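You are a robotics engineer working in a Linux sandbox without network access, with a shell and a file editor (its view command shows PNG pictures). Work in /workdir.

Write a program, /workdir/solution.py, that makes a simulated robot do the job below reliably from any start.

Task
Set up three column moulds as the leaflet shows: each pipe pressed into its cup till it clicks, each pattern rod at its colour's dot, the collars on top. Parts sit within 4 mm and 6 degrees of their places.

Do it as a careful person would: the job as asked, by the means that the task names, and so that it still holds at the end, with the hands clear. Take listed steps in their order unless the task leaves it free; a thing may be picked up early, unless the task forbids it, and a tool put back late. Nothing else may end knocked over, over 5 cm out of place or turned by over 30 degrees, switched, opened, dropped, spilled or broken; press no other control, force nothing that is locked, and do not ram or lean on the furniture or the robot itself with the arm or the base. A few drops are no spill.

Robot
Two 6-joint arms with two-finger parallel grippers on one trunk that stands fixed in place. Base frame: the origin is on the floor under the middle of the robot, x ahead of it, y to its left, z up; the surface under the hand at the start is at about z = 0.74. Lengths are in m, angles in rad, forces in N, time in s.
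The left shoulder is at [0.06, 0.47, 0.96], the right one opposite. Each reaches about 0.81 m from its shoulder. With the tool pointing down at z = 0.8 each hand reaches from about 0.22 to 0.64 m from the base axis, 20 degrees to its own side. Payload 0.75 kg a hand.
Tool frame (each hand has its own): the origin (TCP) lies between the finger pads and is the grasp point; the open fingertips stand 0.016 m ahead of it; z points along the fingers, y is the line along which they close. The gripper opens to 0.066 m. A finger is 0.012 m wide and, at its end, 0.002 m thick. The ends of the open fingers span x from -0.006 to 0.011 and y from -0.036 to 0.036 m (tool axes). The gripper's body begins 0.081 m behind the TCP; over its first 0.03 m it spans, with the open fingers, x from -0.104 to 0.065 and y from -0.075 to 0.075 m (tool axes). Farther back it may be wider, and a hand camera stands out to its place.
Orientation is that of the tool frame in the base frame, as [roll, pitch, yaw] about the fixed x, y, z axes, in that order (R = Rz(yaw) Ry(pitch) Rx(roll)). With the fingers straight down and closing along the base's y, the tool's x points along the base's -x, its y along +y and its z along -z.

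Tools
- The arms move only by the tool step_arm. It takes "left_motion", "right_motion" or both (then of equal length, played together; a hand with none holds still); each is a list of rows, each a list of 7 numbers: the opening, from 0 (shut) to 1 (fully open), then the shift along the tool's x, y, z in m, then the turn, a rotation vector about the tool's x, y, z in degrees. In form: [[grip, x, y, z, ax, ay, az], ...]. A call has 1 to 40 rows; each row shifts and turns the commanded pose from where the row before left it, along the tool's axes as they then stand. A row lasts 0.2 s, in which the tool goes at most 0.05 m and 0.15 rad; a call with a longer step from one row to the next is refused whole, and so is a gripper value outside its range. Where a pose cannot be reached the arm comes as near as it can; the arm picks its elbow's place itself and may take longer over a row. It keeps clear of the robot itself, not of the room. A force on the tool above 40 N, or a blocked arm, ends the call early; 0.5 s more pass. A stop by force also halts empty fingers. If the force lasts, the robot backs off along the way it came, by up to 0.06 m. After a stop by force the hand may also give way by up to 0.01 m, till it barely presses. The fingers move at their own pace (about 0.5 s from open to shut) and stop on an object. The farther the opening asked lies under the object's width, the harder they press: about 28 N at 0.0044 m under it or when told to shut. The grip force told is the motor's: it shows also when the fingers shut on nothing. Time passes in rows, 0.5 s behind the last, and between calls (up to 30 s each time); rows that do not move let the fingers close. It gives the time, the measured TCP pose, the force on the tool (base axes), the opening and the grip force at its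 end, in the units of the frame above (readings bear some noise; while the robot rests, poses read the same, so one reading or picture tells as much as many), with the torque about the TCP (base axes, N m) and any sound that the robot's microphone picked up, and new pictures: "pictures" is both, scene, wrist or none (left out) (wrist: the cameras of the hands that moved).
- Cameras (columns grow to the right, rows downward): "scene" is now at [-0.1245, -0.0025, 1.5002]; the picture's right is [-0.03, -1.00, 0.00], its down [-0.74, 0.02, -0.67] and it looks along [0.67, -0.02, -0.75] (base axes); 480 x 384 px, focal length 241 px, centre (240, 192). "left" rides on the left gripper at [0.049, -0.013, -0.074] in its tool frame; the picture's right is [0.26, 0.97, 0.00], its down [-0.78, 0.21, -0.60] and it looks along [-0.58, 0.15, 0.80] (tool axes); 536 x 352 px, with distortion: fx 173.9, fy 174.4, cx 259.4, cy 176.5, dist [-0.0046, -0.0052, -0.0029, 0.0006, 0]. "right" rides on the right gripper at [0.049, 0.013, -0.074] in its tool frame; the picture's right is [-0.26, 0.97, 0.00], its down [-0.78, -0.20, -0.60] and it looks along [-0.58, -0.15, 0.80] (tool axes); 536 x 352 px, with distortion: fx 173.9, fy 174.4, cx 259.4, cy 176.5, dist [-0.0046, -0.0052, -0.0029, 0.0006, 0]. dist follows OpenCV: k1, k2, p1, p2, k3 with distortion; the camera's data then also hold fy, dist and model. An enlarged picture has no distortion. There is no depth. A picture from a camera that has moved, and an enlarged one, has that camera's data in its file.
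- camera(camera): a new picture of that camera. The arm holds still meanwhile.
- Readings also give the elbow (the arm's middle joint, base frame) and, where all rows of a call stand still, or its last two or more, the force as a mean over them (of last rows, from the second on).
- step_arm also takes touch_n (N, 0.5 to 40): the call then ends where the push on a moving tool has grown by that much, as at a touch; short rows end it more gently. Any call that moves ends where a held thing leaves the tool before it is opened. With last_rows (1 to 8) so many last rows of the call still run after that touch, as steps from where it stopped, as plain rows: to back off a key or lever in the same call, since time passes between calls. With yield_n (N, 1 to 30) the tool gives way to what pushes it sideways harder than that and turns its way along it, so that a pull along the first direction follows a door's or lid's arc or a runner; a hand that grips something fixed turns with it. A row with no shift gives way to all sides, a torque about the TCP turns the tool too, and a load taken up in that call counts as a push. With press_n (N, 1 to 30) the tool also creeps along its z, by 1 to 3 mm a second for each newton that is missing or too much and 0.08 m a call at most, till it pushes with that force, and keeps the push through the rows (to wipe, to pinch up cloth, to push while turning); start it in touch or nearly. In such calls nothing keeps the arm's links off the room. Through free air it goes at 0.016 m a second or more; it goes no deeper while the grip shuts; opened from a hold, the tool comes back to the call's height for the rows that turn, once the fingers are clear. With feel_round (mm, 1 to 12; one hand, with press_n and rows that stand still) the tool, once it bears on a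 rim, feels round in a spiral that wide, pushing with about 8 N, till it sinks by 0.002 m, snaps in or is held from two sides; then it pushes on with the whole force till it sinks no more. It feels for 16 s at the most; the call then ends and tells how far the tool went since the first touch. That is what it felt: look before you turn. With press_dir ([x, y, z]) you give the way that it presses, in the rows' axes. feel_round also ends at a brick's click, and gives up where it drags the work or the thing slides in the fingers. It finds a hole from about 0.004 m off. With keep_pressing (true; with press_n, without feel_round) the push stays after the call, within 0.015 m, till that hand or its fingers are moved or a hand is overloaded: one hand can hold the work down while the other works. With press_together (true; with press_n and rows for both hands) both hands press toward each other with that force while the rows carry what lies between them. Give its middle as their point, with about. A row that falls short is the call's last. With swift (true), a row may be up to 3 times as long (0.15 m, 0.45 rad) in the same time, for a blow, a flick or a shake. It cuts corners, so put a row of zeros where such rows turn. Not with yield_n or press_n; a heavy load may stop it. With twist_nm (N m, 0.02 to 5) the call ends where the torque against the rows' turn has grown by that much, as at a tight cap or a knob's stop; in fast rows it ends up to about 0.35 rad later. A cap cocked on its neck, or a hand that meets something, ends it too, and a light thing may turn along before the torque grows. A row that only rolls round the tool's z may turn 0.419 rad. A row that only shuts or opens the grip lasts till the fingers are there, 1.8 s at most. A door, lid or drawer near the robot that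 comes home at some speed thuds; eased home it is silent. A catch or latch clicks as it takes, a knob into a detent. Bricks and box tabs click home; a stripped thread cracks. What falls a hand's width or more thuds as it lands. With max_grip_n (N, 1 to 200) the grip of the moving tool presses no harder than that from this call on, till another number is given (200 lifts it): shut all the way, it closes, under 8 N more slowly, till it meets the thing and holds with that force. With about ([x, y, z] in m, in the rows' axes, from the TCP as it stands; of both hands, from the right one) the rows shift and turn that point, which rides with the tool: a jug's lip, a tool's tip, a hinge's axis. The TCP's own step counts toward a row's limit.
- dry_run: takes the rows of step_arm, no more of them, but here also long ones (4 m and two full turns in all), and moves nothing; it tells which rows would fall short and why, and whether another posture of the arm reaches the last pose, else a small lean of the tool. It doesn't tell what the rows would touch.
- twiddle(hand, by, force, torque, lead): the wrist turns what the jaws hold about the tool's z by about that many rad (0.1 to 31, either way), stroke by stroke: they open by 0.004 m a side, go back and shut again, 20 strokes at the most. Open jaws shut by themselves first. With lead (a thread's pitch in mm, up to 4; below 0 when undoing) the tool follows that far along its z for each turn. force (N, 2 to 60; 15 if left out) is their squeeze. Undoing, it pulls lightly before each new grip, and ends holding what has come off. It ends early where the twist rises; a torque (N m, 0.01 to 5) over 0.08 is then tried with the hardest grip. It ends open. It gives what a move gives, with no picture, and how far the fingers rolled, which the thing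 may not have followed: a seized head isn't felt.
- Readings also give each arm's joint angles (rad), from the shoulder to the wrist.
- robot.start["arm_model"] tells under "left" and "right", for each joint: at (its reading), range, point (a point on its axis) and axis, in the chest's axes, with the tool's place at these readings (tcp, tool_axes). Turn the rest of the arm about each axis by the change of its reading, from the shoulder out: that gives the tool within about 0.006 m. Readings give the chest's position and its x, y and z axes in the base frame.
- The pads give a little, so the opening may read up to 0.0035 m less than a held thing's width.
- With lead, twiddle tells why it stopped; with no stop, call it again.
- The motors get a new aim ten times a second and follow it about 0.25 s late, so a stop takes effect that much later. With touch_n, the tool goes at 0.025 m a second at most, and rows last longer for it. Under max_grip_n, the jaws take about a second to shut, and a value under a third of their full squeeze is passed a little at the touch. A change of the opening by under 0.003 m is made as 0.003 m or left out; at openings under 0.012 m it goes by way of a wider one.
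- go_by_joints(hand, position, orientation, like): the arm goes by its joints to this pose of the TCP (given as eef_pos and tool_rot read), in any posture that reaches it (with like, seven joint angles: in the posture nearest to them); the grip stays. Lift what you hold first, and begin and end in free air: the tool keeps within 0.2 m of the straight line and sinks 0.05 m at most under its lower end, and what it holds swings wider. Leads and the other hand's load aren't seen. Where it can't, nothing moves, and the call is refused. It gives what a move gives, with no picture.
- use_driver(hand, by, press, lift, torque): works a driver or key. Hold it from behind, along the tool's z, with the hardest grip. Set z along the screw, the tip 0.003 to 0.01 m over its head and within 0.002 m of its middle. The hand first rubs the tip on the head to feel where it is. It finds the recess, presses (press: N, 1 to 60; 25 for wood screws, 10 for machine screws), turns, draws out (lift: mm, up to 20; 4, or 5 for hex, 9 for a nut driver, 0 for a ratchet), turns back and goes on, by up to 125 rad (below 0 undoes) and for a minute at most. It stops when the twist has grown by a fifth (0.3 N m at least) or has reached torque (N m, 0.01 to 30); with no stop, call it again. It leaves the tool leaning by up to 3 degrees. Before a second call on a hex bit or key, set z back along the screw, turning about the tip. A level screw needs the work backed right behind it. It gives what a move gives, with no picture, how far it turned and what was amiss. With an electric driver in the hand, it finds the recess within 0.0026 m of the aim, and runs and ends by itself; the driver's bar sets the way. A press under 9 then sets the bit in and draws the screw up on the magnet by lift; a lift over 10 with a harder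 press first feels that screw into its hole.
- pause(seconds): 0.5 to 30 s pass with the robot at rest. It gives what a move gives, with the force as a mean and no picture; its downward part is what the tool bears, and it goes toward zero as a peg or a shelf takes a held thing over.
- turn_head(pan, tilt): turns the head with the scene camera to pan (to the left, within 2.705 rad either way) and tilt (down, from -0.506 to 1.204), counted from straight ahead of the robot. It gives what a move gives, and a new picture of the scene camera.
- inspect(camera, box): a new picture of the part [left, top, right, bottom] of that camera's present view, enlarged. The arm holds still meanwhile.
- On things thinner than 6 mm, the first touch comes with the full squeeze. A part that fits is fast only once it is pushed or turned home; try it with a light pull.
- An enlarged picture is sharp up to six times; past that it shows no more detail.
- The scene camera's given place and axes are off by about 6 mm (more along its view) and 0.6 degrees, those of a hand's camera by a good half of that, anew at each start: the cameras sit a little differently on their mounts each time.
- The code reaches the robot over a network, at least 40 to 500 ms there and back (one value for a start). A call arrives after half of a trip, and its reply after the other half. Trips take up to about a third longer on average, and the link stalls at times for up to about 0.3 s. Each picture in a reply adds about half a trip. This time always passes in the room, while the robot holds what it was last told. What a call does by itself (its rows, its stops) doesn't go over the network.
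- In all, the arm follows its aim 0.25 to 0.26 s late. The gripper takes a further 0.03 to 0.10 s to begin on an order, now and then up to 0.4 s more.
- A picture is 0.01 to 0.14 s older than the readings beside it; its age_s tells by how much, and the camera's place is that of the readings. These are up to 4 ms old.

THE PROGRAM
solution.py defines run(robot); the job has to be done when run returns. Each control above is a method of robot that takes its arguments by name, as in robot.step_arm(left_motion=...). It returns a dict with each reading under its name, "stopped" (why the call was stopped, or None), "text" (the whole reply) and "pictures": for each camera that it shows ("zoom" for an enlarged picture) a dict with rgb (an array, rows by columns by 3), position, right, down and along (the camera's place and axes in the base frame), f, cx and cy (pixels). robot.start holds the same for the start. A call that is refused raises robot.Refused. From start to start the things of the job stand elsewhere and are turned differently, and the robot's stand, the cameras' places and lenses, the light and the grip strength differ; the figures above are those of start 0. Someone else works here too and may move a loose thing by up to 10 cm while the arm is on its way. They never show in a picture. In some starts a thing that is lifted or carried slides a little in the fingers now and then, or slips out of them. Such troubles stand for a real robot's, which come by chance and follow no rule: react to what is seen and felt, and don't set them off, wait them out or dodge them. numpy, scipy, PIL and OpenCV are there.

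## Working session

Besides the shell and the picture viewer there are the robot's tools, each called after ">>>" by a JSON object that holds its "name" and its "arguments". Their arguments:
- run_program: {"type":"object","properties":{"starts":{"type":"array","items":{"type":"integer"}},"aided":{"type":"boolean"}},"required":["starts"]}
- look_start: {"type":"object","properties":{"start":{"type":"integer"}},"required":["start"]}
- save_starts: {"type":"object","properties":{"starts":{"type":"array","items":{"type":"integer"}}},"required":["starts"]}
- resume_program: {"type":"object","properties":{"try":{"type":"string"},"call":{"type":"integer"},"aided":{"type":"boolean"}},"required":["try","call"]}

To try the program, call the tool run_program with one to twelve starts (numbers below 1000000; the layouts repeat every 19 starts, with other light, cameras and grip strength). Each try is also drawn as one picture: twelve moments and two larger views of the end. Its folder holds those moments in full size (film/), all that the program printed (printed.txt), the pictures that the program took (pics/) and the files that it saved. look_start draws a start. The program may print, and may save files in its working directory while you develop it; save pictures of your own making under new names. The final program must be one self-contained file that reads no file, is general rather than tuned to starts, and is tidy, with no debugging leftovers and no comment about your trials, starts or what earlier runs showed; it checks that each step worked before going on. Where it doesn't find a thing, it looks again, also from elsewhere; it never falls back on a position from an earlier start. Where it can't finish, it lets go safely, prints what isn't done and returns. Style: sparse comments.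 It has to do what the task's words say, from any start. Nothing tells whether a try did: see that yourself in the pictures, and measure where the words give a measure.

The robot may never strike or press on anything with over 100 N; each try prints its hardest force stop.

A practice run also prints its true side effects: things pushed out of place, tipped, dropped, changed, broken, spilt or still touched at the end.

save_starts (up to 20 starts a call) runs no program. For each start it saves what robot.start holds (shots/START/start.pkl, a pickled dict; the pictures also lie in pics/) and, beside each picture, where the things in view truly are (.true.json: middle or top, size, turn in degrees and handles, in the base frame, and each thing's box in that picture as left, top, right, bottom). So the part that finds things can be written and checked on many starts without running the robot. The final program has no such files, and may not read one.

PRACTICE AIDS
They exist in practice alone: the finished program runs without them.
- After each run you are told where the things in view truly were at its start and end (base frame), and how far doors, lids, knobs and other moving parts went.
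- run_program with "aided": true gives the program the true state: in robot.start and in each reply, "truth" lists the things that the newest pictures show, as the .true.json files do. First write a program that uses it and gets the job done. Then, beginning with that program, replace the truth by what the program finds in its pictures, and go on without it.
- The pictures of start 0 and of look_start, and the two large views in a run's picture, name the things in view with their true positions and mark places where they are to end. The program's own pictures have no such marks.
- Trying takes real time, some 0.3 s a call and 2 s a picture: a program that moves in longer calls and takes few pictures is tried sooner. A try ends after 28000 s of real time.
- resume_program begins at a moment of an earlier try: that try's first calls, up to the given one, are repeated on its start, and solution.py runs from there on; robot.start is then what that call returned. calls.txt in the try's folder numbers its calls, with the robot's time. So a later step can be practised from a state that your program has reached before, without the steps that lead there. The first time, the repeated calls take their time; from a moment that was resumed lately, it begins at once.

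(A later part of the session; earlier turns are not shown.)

```bash
cd /workdir && wc -l src/* && cat src/a_geometry.py src/b_shapes.py
```

```text
  151 src/a_geometry.py
  140 src/b_shapes.py
   66 src/c_belief.py
  169 src/d_vision.py
  135 src/e_arm.py
  134 src/f_world.py
  174 src/g_plan.py
   21 src/z_dev.py
  990 total
"""Sets up three column moulds: cups into the board, pipes into the cups, rods by colour, collars on top."""
from functools import lru_cache
from itertools import permutations, product

import cv2
import numpy as np
from numpy.linalg import inv, norm
from scipy.spatial import ConvexHull, cKDTree
from scipy.spatial.transform import Rotation

MM, DEG = 1e-3, np.pi / 180
TABLE = 0.74


class Setback(Exception):
    """A step did not work out and has to be planned anew."""


# ---------------------------------------------------------------- geometry

def turn(axis, angle):
    angle = np.asarray(angle, float)
    i, j = (axis + 1) % 3, (axis + 2) % 3
    T = np.zeros(angle.shape + (4, 4))
    T[..., axis, axis] = T[..., 3, 3] = 1
    T[..., i, i] = T[..., j, j] = np.cos(angle)
    T[..., j, i] = np.sin(angle)
    T[..., i, j] = -np.sin(angle)
    return T


def shift(x=0.0, y=0.0, z=0.0):
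    T = np.eye(4)
    T[:3, 3] = x, y, z
    return T


def twist(d):
    T = shift(*d[:3])
    T[:3, :3] = Rotation.from_rotvec(d[3:]).as_matrix()
    return T


def untwist(T):
    return np.r_[T[:3, 3], Rotation.from_matrix(T[:3, :3]).as_rotvec()]


def cross(a, b):
    return a[..., [1, 2, 0]] * b[..., [2, 0, 1]] - a[..., [2, 0, 1]] * b[..., [1, 2, 0]]


def adjoint(T):
    A = np.zeros((6, 6))
    A[:3, :3] = A[3:, 3:] = T[:3, :3]
    A[:3, 3:] = cross(T[:3, 3], T[:3, :3].T).T
    return A


def carry(T, points):
    return points @ T[:3, :3].T + T[:3, 3]


def unit(v):
    return v / (norm(v, axis=-1, keepdims=True) + 1e-12)


@lru_cache(None)
def circle(count):
    a = (np.arange(count) + 0.5) * 2 * np.pi / count
    return np.c_[np.cos(a), np.sin(a), 0 * a]


class Solid:
    """A convex body, given by its corners."""

    def __init__(self, corners):
        self.corners = np.array(corners, float)
        self.hull = ConvexHull(self.corners)
        self.planes = np.unique(self.hull.equations.round(7), axis=0)

    def outline(self, eye):
        front = self.hull.equations @ [*eye, 1] > 0
        faces, sides = np.nonzero(front[:, None] & ~front[self.hull.neighbors])
        return [self.corners[np.delete(self.hull.simplices[face], side)] for face, side in zip(faces, sides)]

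    def distance(self, points):
        return (self.planes[:, :3] @ points.T + self.planes[:, 3:]).max(0)

    def hides(self, eye, points, margin):
        near = self.planes[:, :3] @ eye[:, None] + self.planes[:, 3:] - margin
        far = self.planes[:, :3] @ points.T + self.planes[:, 3:] - margin
        crossing = near / np.where(near == far, 1e-12, near - far)
        enter = np.where(near > 0, np.where(far > 0, 2, crossing), 0).max(0)
        leave = np.where((near <= 0) & (far > 0), crossing, 1).min(0)
        return enter < leave


def loft(*sections):
    """A solid through rectangles (z, x range, y range) in mm."""
    return Solid([(x * MM, y * MM, z * MM) for z, xs, ys in sections for x in xs for y in ys])


def block(xs, ys, zs):
    return loft(*[(z, xs, ys) for z in zs])


def drum(radius, low, high):
    return Solid(np.vstack([circle(16) * radius * 1.01 + [0, 0, z] for z in (low, high)]))


# ---------------------------------------------------------------- kinematics

AXES = (2, 1, 1, 2, 1, 2)
OFFSETS = ((0, 0, 0), (0, 0, 0), (0.0596, 0, 0.3), (0, 0, 0.3), (0, 0, 0), (0, 0, 0))
UPPER_ARM, FOREARM, HAND = np.hypot(0.0596, 0.3), 0.3, 0.2
KINK = np.arctan2(0.0596, 0.3)
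LOW = np.array([-2.0, -1.5, 0.375, -2.9, 0.25, -2.95])
HIGH = np.array([2.0, 1.19, 2.75, 2.9, 2.1, 2.95])


def links(q):
    """The frames of the six joints and the tool, seen from the shoulder."""
    frames = [np.eye(4)]
    for axis, offset, angle in zip(AXES, OFFSETS, q):
        frames.append(frames[-1] @ shift(*offset) @ turn(axis, angle))
    return np.array(frames[1:] + [frames[-1] @ shift(z=HAND)])


def joint_motions(frames, point):
    """What each joint does to a point that rides with the tool: 6 x 6, shift over turn."""
    axes = frames[np.arange(6), :3, AXES]
    return np.vstack([cross(axes, point - frames[:6, :3, 3]).T, axes.T])


def solve_joints(T):
    """Joint angles, elbow up, for tool poses seen from the shoulder; out of reach the elbow is past its limit."""
    wrist = T[..., :3, 3] - HAND * T[..., :3, 2]
    out, up = np.hypot(wrist[..., 0], wrist[..., 1]), wrist[..., 2]
    bend = np.arccos(np.clip((out ** 2 + up ** 2 - UPPER_ARM ** 2 - FOREARM ** 2) / (2 * UPPER_ARM * FOREARM), -1, 0.985))
    pan = np.arctan2(wrist[..., 1], wrist[..., 0])
    lean = np.arctan2(out, up) - np.arctan2(FOREARM * np.sin(bend), UPPER_ARM + FOREARM * np.cos(bend))
    M = turn(1, -lean - bend) @ turn(2, -pan) @ T
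    return np.stack([pan, lean - KINK, bend + KINK, np.arctan2(M[..., 1, 2], M[..., 0, 2]),
                     np.arccos(np.clip(M[..., 2, 2], -1, 1)), np.arctan2(M[..., 2, 1], -M[..., 2, 0])], -1)


def weight_torques(frames):
    elbow, wrist, tool = frames[2, :3, 3], frames[3, :3, 3], frames[6]
    masses = ((0.55 * elbow, 0.8, 2), (0.55 * wrist + 0.45 * elbow, 0.75, 3),
              (wrist + 0.09 * tool[:3, 2] - 0.012 * tool[:3, 0], 0.75, 6))
    return sum(-9.81 * mass * joint_motions(frames, at)[2] * (np.arange(6) < joints) for at, mass, joints in masses)
# ---------------------------------------------------------------- shapes

TINTS = {"dark": (-.58, -.58, -.58), "white": (.4, .5, .77), "teal": (-.81, .5, .31), "wood": (.71, 0, -.71),
         "red": (.81, -.41, -.41), "blue": (-.62, -.15, .77), "yellow": (.5, .3, -.81)}
COLOURS = ("red", "blue", "yellow")
BOARD_HALF, BOARD_TOP = np.array([53, 135]) * MM, 18.5 * MM
SLOTS = np.array([(8, 88), (8, 0), (8, -88)]) * MM
DOTS = np.array([(-39, 88), (-39, 0), (-39, -88)]) * MM


def curve(points, tangents, inside, tint, main=True):
    """Rows of point, tangent, a point on the tinted side, tint, and whether it is a sure edge."""
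    rows = np.empty((len(points), 13))
    rows[:, :3], rows[:, 3:6], rows[:, 6:] = points, tangents, (*inside, *TINTS[tint], main)
    return rows


@lru_cache(None)
def ring(radius, centre, count, tint, main=True, inside=None):
    e = circle(count)
    return curve(radius * e + centre, e[:, [1, 0, 2]] * [-1, 1, 0], centre if inside is None else inside, tint, main)


def segment(a, b, count, inside, tint, main=True):
    a, b = np.array(a), np.array(b)
    return curve(a + np.outer((np.arange(count) + 0.5) / max(count, 1), b - a), unit(b - a), inside, tint, main)


def flanks(eye, radius, low, high, count, tint, main=True):
    away = np.hypot(*eye[:2])
    if away <= radius:
        return []
    angles = np.arctan2(eye[1], eye[0]) + np.array([1, -1]) * np.arccos(radius / away)
    return [segment((x, y, low), (x, y, high), count, (0, 0, (low + high) / 2), tint, main)
            for x, y in zip(radius * np.cos(angles), radius * np.sin(angles))]


def cylinder(eye, radius, low, high, count, tint):
    curves = flanks(eye, radius, low, high, max(2, int(count * (high - low) / (6.3 * radius))), tint)
    front = circle(count) @ eye > radius
    for z, open_to_view in ((low, eye[2] < low), (high, eye[2] > high)):
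        curves.append(ring(radius, (0, 0, z), count, tint, inside=(0, 0, (low + high) / 2))[front != open_to_view])
    return curves


def cup_edges(eye):
    return cylinder(eye, 28.9 * MM, 0, 21.8 * MM, 64, "dark")


def pipe_edges(eye):
    bores = [ring(22 * MM, (0, 0, z), 40, "dark", False) for z, seen in ((0, eye[2] < 0), (0.1, eye[2] > 0.1)) if seen]
    return cylinder(eye, 25 * MM, 0, 0.1, 56, "white") + bores


def collar_edges(eye):
    return cylinder(eye, 29 * MM, 8 * MM, 28 * MM, 64, "teal")


def rod_edges(eye, colour):
    return cylinder(eye, 20.9 * MM, 0, 3.8 * MM, 56, colour) + flanks(eye, 6.9 * MM, 119 * MM, 136 * MM, 8, colour)


def board_edges(eye, colours):
    curves = [ring(8.9 * MM, (*dot, BOARD_TOP), 24, colour) for dot, colour in zip(DOTS, colours)]
    corners = BOARD_HALF * [(1, 1), (-1, 1), (-1, -1), (1, -1)]
    for a, b in zip(corners, np.roll(corners, 1, 0)):
        middle, count = (a + b) / 2, int(norm(a - b) / 0.004)
        facing = (eye[:2] - middle) @ unit(middle) / norm(eye - [*middle, 0])
        if facing > 0.25:
            curves.append(segment((*a, 0), (*b, 0), count // 2, (0, 0, BOARD_TOP), "wood"))
            curves.append(segment((*a, BOARD_TOP), (*b, BOARD_TOP), count // 2, (0, 0, BOARD_TOP), "white", False))
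        else:
            curves.append(segment((*a, BOARD_TOP), (*b, BOARD_TOP), count if facing < 0 else 0, (0, 0, BOARD_TOP), "wood"))
    return curves


def finger_edges(eye, opening):
    rows = []
    for side, solid in FINGERS[:2]:
        move = np.array([0, side * (opening - FULL_OPENING) / 2, 0])
        rows += [segment(a + move, b + move, int(norm(a - b) / 0.0015), solid.corners.mean(0) + move, "dark")
                 for a, b in solid.outline(eye - move)]
    return [part[part[:, 2] > -0.022] for part in rows]


def skin(radius, low, high):
    rings = [circle(int(radius / 0.002) + 3) * radius + [0, 0, z] for z in np.linspace(low, high, int((high - low) / 0.012) + 2)]
    return np.vstack(rings + [(0, 0, low), (0, 0, high)])


class Shape:
    """What a kind of thing looks like, the room it takes, and the ways it can lie on the table."""

    def __init__(self, name, tint, edges, solids, points, rests):
        self.name, self.tint, self.edges, self.solids, self.points, self.rests = name, tint, edges, solids, points, rests
        self.middle = (points.min(0) + points.max(0)) / 2
        self.size = np.ptp(points, axis=0).max() / 2


def round_shape(name, tint, edges, parts, pitches):
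    parts = np.array(parts) * MM
    points = np.vstack([skin(max(radius, 7 * MM), low, high) for radius, low, high in parts])
    rests = []
    for pitch, headings in pitches:
        T = turn(1, pitch * DEG) @ shift(z=-parts[:, 2].max() / 2)
        low = min(T[2, 2] * z + T[2, 3] - radius * abs(T[2, 0]) for radius, *ends in parts for z in ends)
        rests.append([shift(z=TABLE - low) @ turn(2, a * DEG) @ T for a in headings])
    return Shape(name, tint, edges, [drum(*part) for part in parts], points, rests)


def board_shape(colours=()):
    top = np.array(list(product(np.linspace(-1, 1, 10), np.linspace(-1, 1, 24), [1]))) * [*BOARD_HALF, BOARD_TOP]
    return Shape("board", "wood", lambda eye: board_edges(eye, colours), [Solid(np.vstack([top, top * [1, 1, 0]]))], top,
                 [[shift(z=TABLE) @ turn(2, a * DEG) for a in range(-24, 25, 4)]])


HALF_TURN, FULL_TURN = range(0, 180, 12), range(0, 360, 12)
CUP = round_shape("cup", "dark", cup_edges, [(29, 0, 22)], [(0, [0])])
PIPE = round_shape("pipe", "white", pipe_edges, [(25, 0, 100)], [(0, [0]), (90, HALF_TURN)])
COLLAR = round_shape("collar", "teal", collar_edges, [(21.5, 0, 8), (29, 8, 28)], [(0, [0])])
RODS = [round_shape("rod", colour, lambda eye, colour=colour: rod_edges(eye, colour),
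                    [(21, 0, 4), (2.5, 4, 115), (7, 115, 140)], [(0, [0]), (96, FULL_TURN)]) for colour in COLOURS]

FULL_OPENING = 0.066
FINGER = [((16, (-1.8, 8), (33, 35)), (-40, (-21.6, 19), (38.3, 60))),
          ((-40, (-21.6, 19), (38.3, 60)), (-48, (-24, 25), (39, 64)), (-58, (-25, 28), (40, 62)), (-75, (-18, 21), (41, 58)))]
FINGERS = [(side, loft(*[(z, xs, side * np.array(ys)) for z, xs, ys in piece])) for piece in FINGER for side in (1, -1)]
HAND_BODY = [block((-35, 28), (-75, 75), (-106, -75)), block((20, 66), (-22, 22), (-96, -72)),
             block((-114, -35), (-22, 22), (-140, -92)), block((-37, 28), (-30, 30), (-215, -106))]
LINK_BODIES = [(1, loft((0, (-40, 40), (-40, 40)), (300, (-30, 90), (-35, 35)))),
               (2, block((-30, 30), (-30, 30), (-30, 200))), (3, block((-40, 40), (-40, 40), (-100, 30)))]


def finger_solids(tool, opening):
    return [(solid, tool @ shift(y=side * (opening - FULL_OPENING) / 2)) for side, solid in FINGERS]


def arm_solids(frames, opening):
    return (finger_solids(frames[6], opening) + [(solid, frames[6]) for solid in HAND_BODY]
            + [(solid, frames[joint]) for joint, solid in LINK_BODIES])
```

```bash
cd /workdir && cat src/c_belief.py src/d_vision.py
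```

```text
# ---------------------------------------------------------------- one Kalman filter over all poses

def spread(millimetres, degrees, about=np.eye(4)):
    """Covariance of a twist whose errors are independent in the frame `about`."""
    A = adjoint(about) * np.r_[np.ones(3) * millimetres * MM, np.ones(3) * degrees * DEG]
    return A @ A.T


class Belief:
    def __init__(self):
        self.cov = np.zeros((0, 0))
        self.owners = []

    def claim(self, owner, cov):
        index = slice(len(self.cov), len(self.cov) + len(cov))
        self.cov = np.pad(self.cov, (0, len(cov)))
        self.cov[index, index] = cov
        self.owners.append(owner)
        return index

    def transform(self, index, rows):
        self.cov[index] = rows @ self.cov
        self.cov[:, index] = self.cov @ rows.T

    def update(self, J, information, pull):
        gain = self.cov @ J.T @ inv(np.eye(len(J)) + information @ J @ self.cov @ J.T)
        self.cov -= gain @ information @ J @ self.cov
        self.cov = (self.cov + self.cov.T) / 2
        change = gain @ pull
        for owner in self.owners:
            owner.correct(change[owner.index])


class Frame:
    """An uncertain pose, relative to a parent frame or to the base."""

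    def __init__(self, belief, parent, local, cov):
        self.belief, self.parent, self.local = belief, parent, local
        self.index = belief.claim(self, cov)

    @property
    def pose(self):
        return self.parent.pose @ self.local if self.parent else self.local

    def correct(self, change):
        self.local = self.local @ twist(change)

    def jacobian(self):
        J = self.parent.jacobian() if self.parent else np.zeros((6, len(self.belief.cov)))
        J[:, self.index] += adjoint(self.pose)
        return J

    def jacobian_from(self, other):
        return adjoint(inv(self.pose)) @ (self.jacobian() - (other.jacobian() if other else 0))

    def loosen(self, cov):
        self.belief.cov[self.index, self.index] += cov

    def put(self, parent, local, cov):
        self.parent, self.local = parent, local
        self.belief.cov[self.index] = self.belief.cov[:, self.index] = 0
        self.loosen(cov)

    def pass_to(self, parent):
        self.belief.transform(self.index, self.jacobian_from(parent))
        self.parent, self.local = parent, inv(parent.pose) @ self.pose if parent else self.pose
# ---------------------------------------------------------------- pictures

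def colour_mask(rgb, tint):
    """Pixels of a tint, in a picture scaled so that the table is (1, 1, 1)."""
    r, g, b = np.moveaxis(rgb, -1, 0)
    top, bottom = rgb.max(-1), rgb.min(-1)
    return {"dark": lambda: top < 0.55, "white": lambda: (bottom > 0.85) & (bottom > 0.8 * top) & (top > 1.05),
            "teal": lambda: (r < 0.7 * g) & (b < 1.1 * g) & (b > 0.6 * g), "wood": lambda: (b < 0.72 * r) & (g > 0.68 * r) & (r > 0.8),
            "red": lambda: np.maximum(g, b) < 0.6 * r, "blue": lambda: (r < 0.65 * b) & (g < 0.85 * b),
            "yellow": lambda: (b < 0.45 * r) & (g > 0.65 * r), "table": lambda: (bottom > 0.82 * top) & (bottom > 0.5) & (top < 1.3)}[tint]()


def sample(image, uv, method=cv2.INTER_NEAREST):
    values = cv2.remap(image, uv.reshape(len(uv), -1, 2).astype(np.float32, copy=False), None, method)
    return values.reshape(uv.shape[:-1] + image.shape[2:])


class View:
    def __init__(self, picture, camera):
        self.rgb, self.camera = picture["rgb"].astype(np.float32), camera
        self.size = np.array(self.rgb.shape[1::-1])
        self.focal = np.array([picture["f"], picture.get("fy", picture["f"])])
        self.centre = np.array([picture["cx"], picture["cy"]]) - 0.5
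        self.dist = picture.get("dist")
        self.slopes = {}

    def pixels(self, points):
        x = points[..., :2] / np.maximum(points[..., 2:], 1e-3)
        if self.dist is not None:
            k1, k2, p1, p2 = self.dist[:4]
            r2 = np.minimum(x * x @ [[1], [1]], 4)
            x = x * (1 + k1 * r2 + k2 * r2 * r2 + x @ [[2 * p2], [2 * p1]]) + r2 * [p2, p1]
        return x * self.focal + self.centre

    def project(self, points):
        return self.pixels(carry(inv(self.camera.pose), points))

    def holds(self, uv):
        return ((uv >= 4) & (uv <= self.size - 5)).all(-1)

    def hidden(self, points, solids, margin=1.5 * MM):
        eye, hidden = self.camera.pose[:3, 3], np.zeros(len(points), bool)
        for solid, T in solids:
            back = inv(T)
            hidden |= solid.hides(carry(back, eye), carry(back, points), margin)
        return hidden

    def match(self, uv, edges, blur):
        """How well the picture's slopes agree with the edges, for many placings uv of them."""
        if blur not in self.slopes:
            soft = cv2.GaussianBlur(self.rgb, (0, 0), blur) * blur / 8
            self.slopes[blur] = cv2.Sobel(soft, -1, 1, 0), cv2.Sobel(soft, -1, 0, 1)
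        fall = sum(np.einsum("pec,ec->pe", sample(slope, uv), (-edges.tint * normal[:, None]).astype(np.float32))
                   for slope, normal in zip(self.slopes[blur], edges.normal.T))
        return np.clip(fall, 0, 9).mean(1) / 9

    def nearest_edges(self, edges, reach):
        """Offset along each normal to the best edge near by, and its contrast."""
        steps = np.arange(-reach - 1, reach + 1.1, 0.5)
        across = edges.normal[:, ::-1] * [1, -1]
        line = edges.uv + steps[:, None, None] * edges.normal
        profile = sum(sample(self.rgb, line + k * across, cv2.INTER_CUBIC) for k in (-1, 0, 1)) / 3
        fall = np.einsum("sec,ec->se", profile[:-2] - profile[2:], edges.tint)
        steps, before, here, after = steps[2:-2], fall[:-2], fall[1:-1], fall[2:]
        peaks = np.where((here >= before) & (here > after), here, 0)
        best = (peaks * np.exp(-0.5 * (steps[:, None] / (reach + 0.5)) ** 2)).argmax(0), np.arange(len(edges.uv))
        bend = np.minimum(before - 2 * here + after, -1e-6)[best]
        return steps[best[0]] + np.clip(0.25 * (before - after)[best] / bend, -0.5, 0.5), peaks[best]


class Edges:
    """The edges that a shape at a pose would show in a view."""

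    def __init__(self, view, shape, pose, solids=None):
        self.relative = T = inv(view.camera.pose) @ pose
        eye = inv(T)[:3, 3]
        rows = np.vstack(shape.edges(eye))
        self.whole = rows[:, 12].sum()
        if solids is not None:
            rows = rows[view.holds(view.pixels(carry(T, rows[:, :3]))) & ~view.hidden(carry(pose, rows[:, :3]), solids)]
        self.points, self.inside, self.tint, self.main = rows[:, :3], rows[:, 6:9], rows[:, 9:12], rows[:, 12] > 0
        outward = unit(cross(self.points - eye, rows[:, 3:6]))
        outward *= np.sign(((self.points - self.inside) * outward).sum(1))[:, None]
        seen, flat = carry(T, self.points), outward @ T[:2, :3].T
        self.uv, self.normal = view.pixels(seen), unit(flat)
        self.scale = view.focal[0] / (np.maximum(seen[:, 2], 1e-3) * (norm(flat, axis=1) + 1e-9))
        self.motion = self.scale[:, None] * np.c_[outward, cross(self.points, outward)]

    def placings(self, view, twists, amounts):
        """The edges' pixels, to first order, for each row of amounts of the twists."""
        steps = twists[:, None, :3] + cross(twists[:, None, 3:], self.points)
        flow = (view.pixels(carry(self.relative, self.points + 1e-3 * steps)) - self.uv) * 1e3
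        basis = np.vstack([flow.reshape(len(twists), -1), self.uv.ravel()]).astype(np.float32)
        return (np.c_[amounts, np.ones(len(amounts))].astype(np.float32) @ basis).reshape(len(amounts), -1, 2)


class Fit:
    """A shape fitted to a view, starting from a pose with the covariance `cov`."""

    def __init__(self, view, shape, pose, cov, solids):
        self.quality = self.share = 0
        edges = Edges(view, shape, pose, solids)
        if edges.main.sum() < 12:
            return
        change = self.coarse(view, edges, cov)
        for reach in (4, 3, 2, 2):
            edges = Edges(view, shape, pose @ twist(change), solids)
            if edges.main.sum() < 12:
                return
            offset, contrast = view.nearest_edges(edges, reach)
            wanted, miss = offset + edges.motion @ change, offset
            for width in (1, 0.6, 0.4):
                weight = np.clip(contrast / 5 - 0.6, 0, 1) / (1 + (miss / (width * reach * 0.7)) ** 2) ** 2 / 0.5 ** 2
                self.information, self.pull = (edges.motion.T * weight) @ edges.motion, (edges.motion.T * weight) @ wanted
                change = cov @ np.linalg.solve(np.eye(6) + self.information @ cov, self.pull)
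                miss = wanted - edges.motion @ change
        found = (contrast > 4) & (np.abs(miss) < np.clip(0.6 * MM * edges.scale, 0.8, 1.5))
        self.quality, self.share = found[edges.main].mean(), edges.main.sum() / edges.whole
        self.pose, self.change, self.edges, self.found, self.miss = pose @ twist(change), change, edges, found, miss
        self.temper(view, shape)
        scaled = np.linalg.solve(np.eye(6) + self.information @ cov, self.pull)
        self.surprise = np.sqrt(max(scaled @ cov @ scaled, 0))

    @staticmethod
    def coarse(view, edges, cov):
        values, vectors = np.linalg.eigh(cov)
        root = vectors * np.sqrt(np.maximum(values, 0))
        _, sizes, modes = np.linalg.svd(edges.motion @ root / np.sqrt(len(edges.uv)), full_matrices=False)
        blur = 1.5 if sizes[0] < 5 else 3
        counts = np.minimum(np.round(3 * sizes[:3] / blur), (12, 10, 4)).astype(int)
        grid = np.array(list(product(*[np.linspace(-3, 3, 2 * n + 1) if n else [0] for n in counts])))
        twists = modes[:3] @ root.T
        score = view.match(edges.placings(view, twists, grid), edges, blur)
        return grid[np.argmax(score - 0.012 * (grid ** 2).sum(1))] @ twists

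    def temper(self, view, shape):
        """Allow for errors that do not average out along the edges."""
        sight = inv(self.pose) @ view.camera.pose[:, 3] - [*shape.middle, 1]
        distance = norm(sight)
        error = 0.1 * MM + 0.1 * distance / view.focal[0]
        floor = spread(error / MM, error / shape.size / DEG, shift(*shape.middle))
        floor[:3, :3] += np.outer(sight[:3], sight[:3]) * (error / shape.size) ** 2
        damping = inv(np.eye(6) + self.information @ floor)
        self.information, self.pull = damping @ self.information, damping @ self.pull


def candidates(view, shape, mask, region, count=8):
    """Poses at rest on the table where the picture looks most like the shape."""
    step, found, mask = 5 * MM, [], mask.astype(np.float32)
    tile = step * (np.array(list(product(range(20), range(20), [0]))) - [9.5, 9.5, 0])
    for x, y in product(*[np.arange(low + 0.05, high + 0.05, 0.1) for low, high in region]):
        if sample(mask, view.project(tile * 1.6 + [x, y, TABLE + 0.01])).sum() < 3:
            continue
        for rest in sum(shape.rests, []):
            pose = shift(x, y) @ rest
            edges = Edges(view, shape, pose)
            uv = edges.placings(view, np.c_[pose[:3, :3], np.zeros((3, 3))], tile)
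            probes = np.flatnonzero(edges.main)[::5]
            rim, band = uv[:, probes], (edges.normal * edges.scale[:, None] * 3.5 * MM)[probes].astype(np.float32)
            likely = (sample(mask, rim - band) > sample(mask, rim + band)).mean(1) > 0.3
            if likely.any():
                score = view.match(uv[likely], edges, 1.5 if np.median(edges.scale) * step < 3 else 3)
                found.append((score.max(), shift(*tile[likely][score.argmax()]) @ pose))
    chosen = []
    for score, pose in sorted(found, key=lambda entry: -entry[0]):
        if score > 0.3 and len(chosen) < count and all(
                norm(carry(pose - other, shape.middle)) > 0.025 or abs(pose[:3, 2] @ other[:3, 2]) < 0.8 for other in chosen):
            chosen.append(pose)
    return chosen
```

```bash
cd /workdir && cat src/e_arm.py src/f_world.py
```

```text
# ---------------------------------------------------------------- an arm: where it truly is, and how to move it

def camera_pose(picture):
    T = shift(*picture["position"])
    T[:3, :3] = Rotation.from_matrix(np.array([picture["right"], picture["down"], picture["along"]]).T).as_matrix()
    return T


STIFFNESS = np.array([80, 220, 300, 30, 80, 15])
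SLACK, COUNT = 4e-3, 1.53e-3
PINCH = np.array([3, 0, 9]) * MM


def lag(q):
    """How far each joint sags past its command, and how far friction keeps it behind."""
    load = weight_torques(links(q))
    return (np.array([0, 0.8 + 2.75 * load[1], 8, 10 * load[3], 3.5, 0]) * 1e-3,
            np.array([4.7, 2.2 + 1.6 * abs(load[1]), 8, 2.3, 2.5, 4.4]) * 1e-3)


class Arm:
    def __init__(self, robot, belief, name):
        self.robot, self.belief, self.name = robot, belief, name
        self.side = 1 if name == "left" else -1
        self.shoulder = shift(0.06, 0.47 * self.side, 0.96)
        self.base = Frame(belief, None, self.shoulder, spread(4, 0.2))
        # joint reading errors: six lasting ones, and six that change with the posture
        self.errors = np.zeros(12)
        self.index = belief.claim(self, np.diag(np.repeat([1.2 * DEG, SLACK], 6) ** 2))
        self.q = self.joints_in(robot.start)
        self.opening, self.grip, self.held = robot.start[name + "_opening"], 1.0, None
        self.aim, self.sense, self.trim = self.q, np.zeros(6), np.zeros(6)
        mount = inv(self.pose) @ camera_pose(robot.start["pictures"][name])
        self.camera = Frame(belief, self, mount, spread((2.2, 2.2, 3), 0.3))

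    def joints_in(self, reply):
        s = -self.side
        return np.delete(reply[self.name + "_joint angles"], 2) * [s, 1, 1, s, 1, s]

    def frames(self, q=None):
        return self.base.pose @ links((self.q if q is None else q) + self.errors[:6] + self.errors[6:])

    @property
    def pose(self):
        return self.frames()[6]

    def joints_for(self, T):
        return solve_joints(inv(self.base.pose) @ T) - self.errors[:6] - self.errors[6:]

    def correct(self, change):
        self.errors = self.errors + change

    def jacobian(self):
        J = self.base.jacobian()
        J[:, self.index] = np.tile(joint_motions(self.frames(), np.zeros(3)), 2)
        return J

    def take_readings(self, reply):
        q = self.joints_in(reply)
        kept = np.exp(-np.abs(q - self.q).max() / 0.5)
        passing = np.arange(self.index.start + 6, self.index.stop)
        self.belief.transform(passing, kept * np.eye(len(self.belief.cov))[passing])
        self.belief.cov[passing, passing] += (1 - kept ** 2) * SLACK ** 2 + COUNT ** 2 / 4
        self.errors[6:] *= kept
        self.q, self.opening = q, reply[self.name + "_opening"]

    def solids(self, q=None):
        return arm_solids(self.frames(q), self.opening)

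    def take_over(self):
        """Makes the robot's commanded pose a known one."""
        self.aim, self.sense, self.trim = self.q - lag(self.q)[0], np.zeros(6), np.zeros(6)
        T = self.shoulder @ links(self.aim)[6]
        self.take_readings(self.robot.go_by_joints(hand=self.name, position=T[:3, 3].tolist(),
                                                   orientation=Rotation.from_matrix(T[:3, :3]).as_euler("xyz").tolist()))

    def send(self, aims):
        """Commands joint angles, a row each. Returns the robot's words."""
        rows, words = [], ""
        for aim in aims:
            while True:
                step = untwist(inv(links(self.aim)[6]) @ links(aim)[6])
                part = 1 / np.ceil(max(norm(step[:3]) / 0.046, norm(step[3:]) / 0.14, 1))
                reached = self.aim + part * (aim - self.aim)
                step = untwist(inv(links(self.aim)[6]) @ links(reached)[6])
                rows.append([self.grip, *step[:3].tolist(), *(step[3:] / DEG).tolist()])
                self.aim = reached
                if part == 1:
                    break
        rows.append([self.grip] + [0] * 6)
        for first in range(0, len(rows), 40):
            reply = self.robot.step_arm(**{self.name + "_motion": rows[first:first + 40]})
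            self.take_readings(reply)
            words += reply["text"]
            if reply["stopped"]:
                self.take_over()
                raise Setback(f"the {self.name} arm was stopped: {reply['stopped']}")
        return words

    def follow(self, path, stride=0.035, free=True, force=(0, 0, 0)):
        """Goes through joint angles, leading each joint by its sag and friction, and bearing on something with `force`."""
        aims, q = [], self.q
        for target in path:
            step = target - q
            self.sense = np.where(np.abs(step) > 0.3 * COUNT, np.sign(step), self.sense)
            count = 1 + int(max(norm(links(target)[6, :3, 3] - links(q)[6, :3, 3]) / stride, np.abs(step).max() / (4 * stride)))
            for k in range(1, count + 1):
                self.trim *= np.exp(-np.abs(step).max() / count / 0.4)
                sag, friction = lag(q + step * k / count)
                aims.append(q + step * k / count - sag + friction * self.sense + self.trim)
            q = target
        frames = links(q)
        push = joint_motions(frames, carry(frames[6], PINCH))[:3].T @ force / STIFFNESS
        words = self.send([aim + push for aim in aims])
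        if free:
            self.trim += np.clip(q - self.q, -0.02, 0.02)
        return words

    def glide(self, T, stride=0.012, **options):
        """Moves the tool along a straight line."""
        start = self.pose
        step = untwist(inv(start) @ T)
        count = 1 + int(norm(step[:3]) / 0.03)
        path = [self.joints_for(start @ twist(step * k / count)) for k in range(1, count + 1)]
        return self.follow(np.clip(path, LOW - 0.02, HIGH + 0.02), stride, **options)

    def nudge(self, point, move):
        """Shifts a point that rides with the tool a little sideways, by the wrist, whose joints are the finest."""
        J = joint_motions(self.frames(), point)[:2, 3:5]
        step = np.linalg.solve(J.T @ J + 0.015 ** 2 * np.eye(2), J.T @ move[:2])
        self.follow([self.q + np.r_[0, 0, 0, step, 0]])

    def set_grip(self, opening):
        self.grip = float(np.clip(opening / FULL_OPENING, 0, 1))
        self.send([self.aim] * 2)
# ---------------------------------------------------------------- the things on the table

WORKSPACE = ((0.2, 0.84), (-0.76, 0.52))


def lying_spread(shape, pose, millimetres, degrees):
    """Covariance of a thing that rests on the table."""
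    about = inv(pose) @ shift(*carry(pose, shape.middle))
    return spread((millimetres, millimetres, 0.15), (0.1, 0.1, degrees), about)


class Thing(Frame):
    def __init__(self, belief, shape):
        super().__init__(belief, None, np.eye(4), np.zeros((6, 6)))
        self.shape, self.known, self.slot, self.moves = shape, False, None, 0

    @property
    def middle(self):
        return carry(self.pose, self.shape.middle)

    def solids(self):
        return [(solid, self.pose) for solid in self.shape.solids]

    def lay(self, pose, millimetres, degrees):
        self.known, self.slot = True, None
        self.put(None, pose, lying_spread(self.shape, pose, millimetres, degrees))


class World:
    def __init__(self, robot):
        self.robot, self.belief = robot, Belief()
        self.head = Frame(self.belief, None, camera_pose(robot.start["pictures"]["scene"]), np.zeros((6, 6)))
        self.eye = Frame(self.belief, self.head, np.eye(4), spread((4, 4, 7), 0.4))
        self.arms = [Arm(robot, self.belief, name) for name in ("left", "right")]
        self.board = Thing(self.belief, board_shape())
        self.dots, self.clutter = (), np.zeros((0, 3))
        self.parts = [Thing(self.belief, shape) for shape in RODS + 3 * [COLLAR] + 3 * [CUP] + 3 * [PIPE]]

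    def things(self, but=()):
        return [thing for thing in [self.board] + self.parts if thing.known and thing not in but]

    def screens(self, view, but=()):
        """The solids that can hide something in a view."""
        solids = [solid for thing in self.things(but) for solid in thing.solids()]
        for arm in self.arms:
            own = view.camera is arm.camera
            solids += finger_solids(arm.pose, arm.opening) if own else arm.solids()
        return solids

    def track(self, view, thing):
        """Corrects the estimate by a thing's edges. True: seen, False: not there, None: can't tell."""
        for again in (False, True):
            J = thing.jacobian_from(view.camera)
            fit = Fit(view, thing.shape, thing.pose, J @ self.belief.cov @ J.T, self.screens(view, [thing]))
            if fit.share < 0.2 or np.median(fit.edges.scale) * thing.shape.size < 7:
                return None
            if fit.quality < 0.55 or fit.surprise > 5:
                return False if fit.share > 0.5 else None
            before = self.belief.cov.copy()
            self.belief.update(J, fit.information, fit.pull)
            if again or norm(fit.change[3:5]) < 1.5 * DEG:
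                return True
            self.belief.cov = before

    def check_mount(self, view, arm):
        shape = Shape("fingers", "dark", lambda eye: finger_edges(eye, arm.opening), [],
                      np.array([(0, -0.033, 0), (0, 0.033, 0.016)]), [])
        J = adjoint(inv(arm.pose)) @ (arm.jacobian() - arm.camera.jacobian())
        fit = Fit(view, shape, arm.pose, J @ self.belief.cov @ J.T, [])
        if fit.quality > 0.7:
            self.belief.update(J, fit.information, fit.pull)
        return fit.quality > 0.7

    def table_scaled(self, view):
        spots = np.array(list(product(np.arange(0.28, 0.66, 0.01), np.arange(-0.5, 0.3, 0.01), [TABLE])))
        uv = view.project(spots)
        colours = sample(view.rgb, uv)[view.holds(uv) & ~view.hidden(spots, self.screens(view))]
        return cv2.blur(view.rgb, (3, 3)) / (np.median(colours, axis=0) if len(colours) else 100)

    def search(self, view):
        """Looks for all that is not known."""
        rgb, places = self.table_scaled(view), {}
        for least in (0.8, 0.62):
            for thing in [self.board] + self.parts:
                shape = thing.shape
                if thing.known:
                    continue
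                if shape not in places:
                    places[shape] = candidates(view, shape, colour_mask(rgb, shape.tint), WORKSPACE)
                fits = [self.try_place(view, shape, pose) for pose in places[shape] if self.has_room(shape, pose, 6 * MM)]
                fits = [fit for fit in fits if fit.share > 0.4 and fit.quality > least and self.has_room(shape, fit.pose, 3 * MM)]
                if fits:
                    best = max(fits, key=lambda fit: fit.quality + 0.2 * fit.share)
                    thing.lay(settled(shape, best.pose), 4, 4)
                    thing.known = bool(self.track(view, thing))
            if self.board.known and not self.dots:
                self.read_dots(view, rgb)

    def read_dots(self, view, rgb):
        seen = sample(rgb, view.project(carry(self.board.pose, np.c_[DOTS, np.full(3, BOARD_TOP)])))
        self.dots = max(permutations(COLOURS), key=lambda order: (unit(seen) * [TINTS[colour] for colour in order]).sum())
        self.board.shape = board_shape(self.dots)

    def map_clutter(self, view):
        """Whatever else is not bare table: low in front, and a wall that leans back from where the leaflets stand."""
        xs, ys = np.arange(0.26, 0.9, 0.012), np.arange(-0.85, 0.65, 0.012)
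        cells = np.array(list(product(xs, ys, [TABLE])))
        uv, rgb = view.project(cells), self.table_scaled(view)
        seen = view.holds(uv) & ~view.hidden(cells, self.screens(view), 10 * MM)
        bare = sample(colour_mask(rgb, "table").astype(np.float32), uv) > 0
        ahead = (cells[:, 0] > self.board.middle[0] + 0.08) & (np.abs(cells[:, 1] - self.board.middle[1]) < 0.1)
        covered = (seen & ~bare & ahead).reshape(len(xs), -1)
        foot = np.median(xs[covered.argmax(0)][covered.any(0)]) if covered.any() else xs[-1]
        taken = (seen & ~bare).reshape(len(xs), -1).astype(np.uint8)
        taken = cv2.morphologyEx(taken, cv2.MORPH_OPEN, np.ones((2, 2), np.uint8)).ravel() > 0
        low = cells[taken & (cells[:, 0] < foot + 0.03)] + [0, 0, 0.03]
        wall = cells[taken & (np.abs(cells[:, 0] - foot - 0.03) < 0.006)] - [0.035, 0, 0]
        self.clutter = np.vstack([low] + [wall + [0.45 * z, 0, z] for z in np.arange(0, 0.29, 0.02)])

    def try_place(self, view, shape, pose):
        J = adjoint(inv(pose)) @ view.camera.jacobian()
        return Fit(view, shape, pose, J @ self.belief.cov @ J.T + lying_spread(shape, pose, 3, 4), self.screens(view))

    def has_room(self, shape, pose, overlap):
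        points = np.vstack([carry(pose, shape.points), carry(pose, shape.middle)])
        return all(solid.distance(carry(inv(T), points)).min() > -overlap for thing in self.things() for solid, T in thing.solids())


def settled(shape, pose):
    """The pose at rest on the table that is nearest to an estimate."""
    rest = min((poses[0] for poses in shape.rests), key=lambda T: abs(T[2, 2] - pose[2, 2]))
    axis = 2 if abs(rest[2, 2]) < 0.7 else 0
    rest = turn(2, np.arctan2(pose[1, axis], pose[0, axis]) - np.arctan2(rest[1, axis], rest[0, axis])) @ rest
    return shift(*carry(pose - rest, shape.middle)[:2]) @ rest
```

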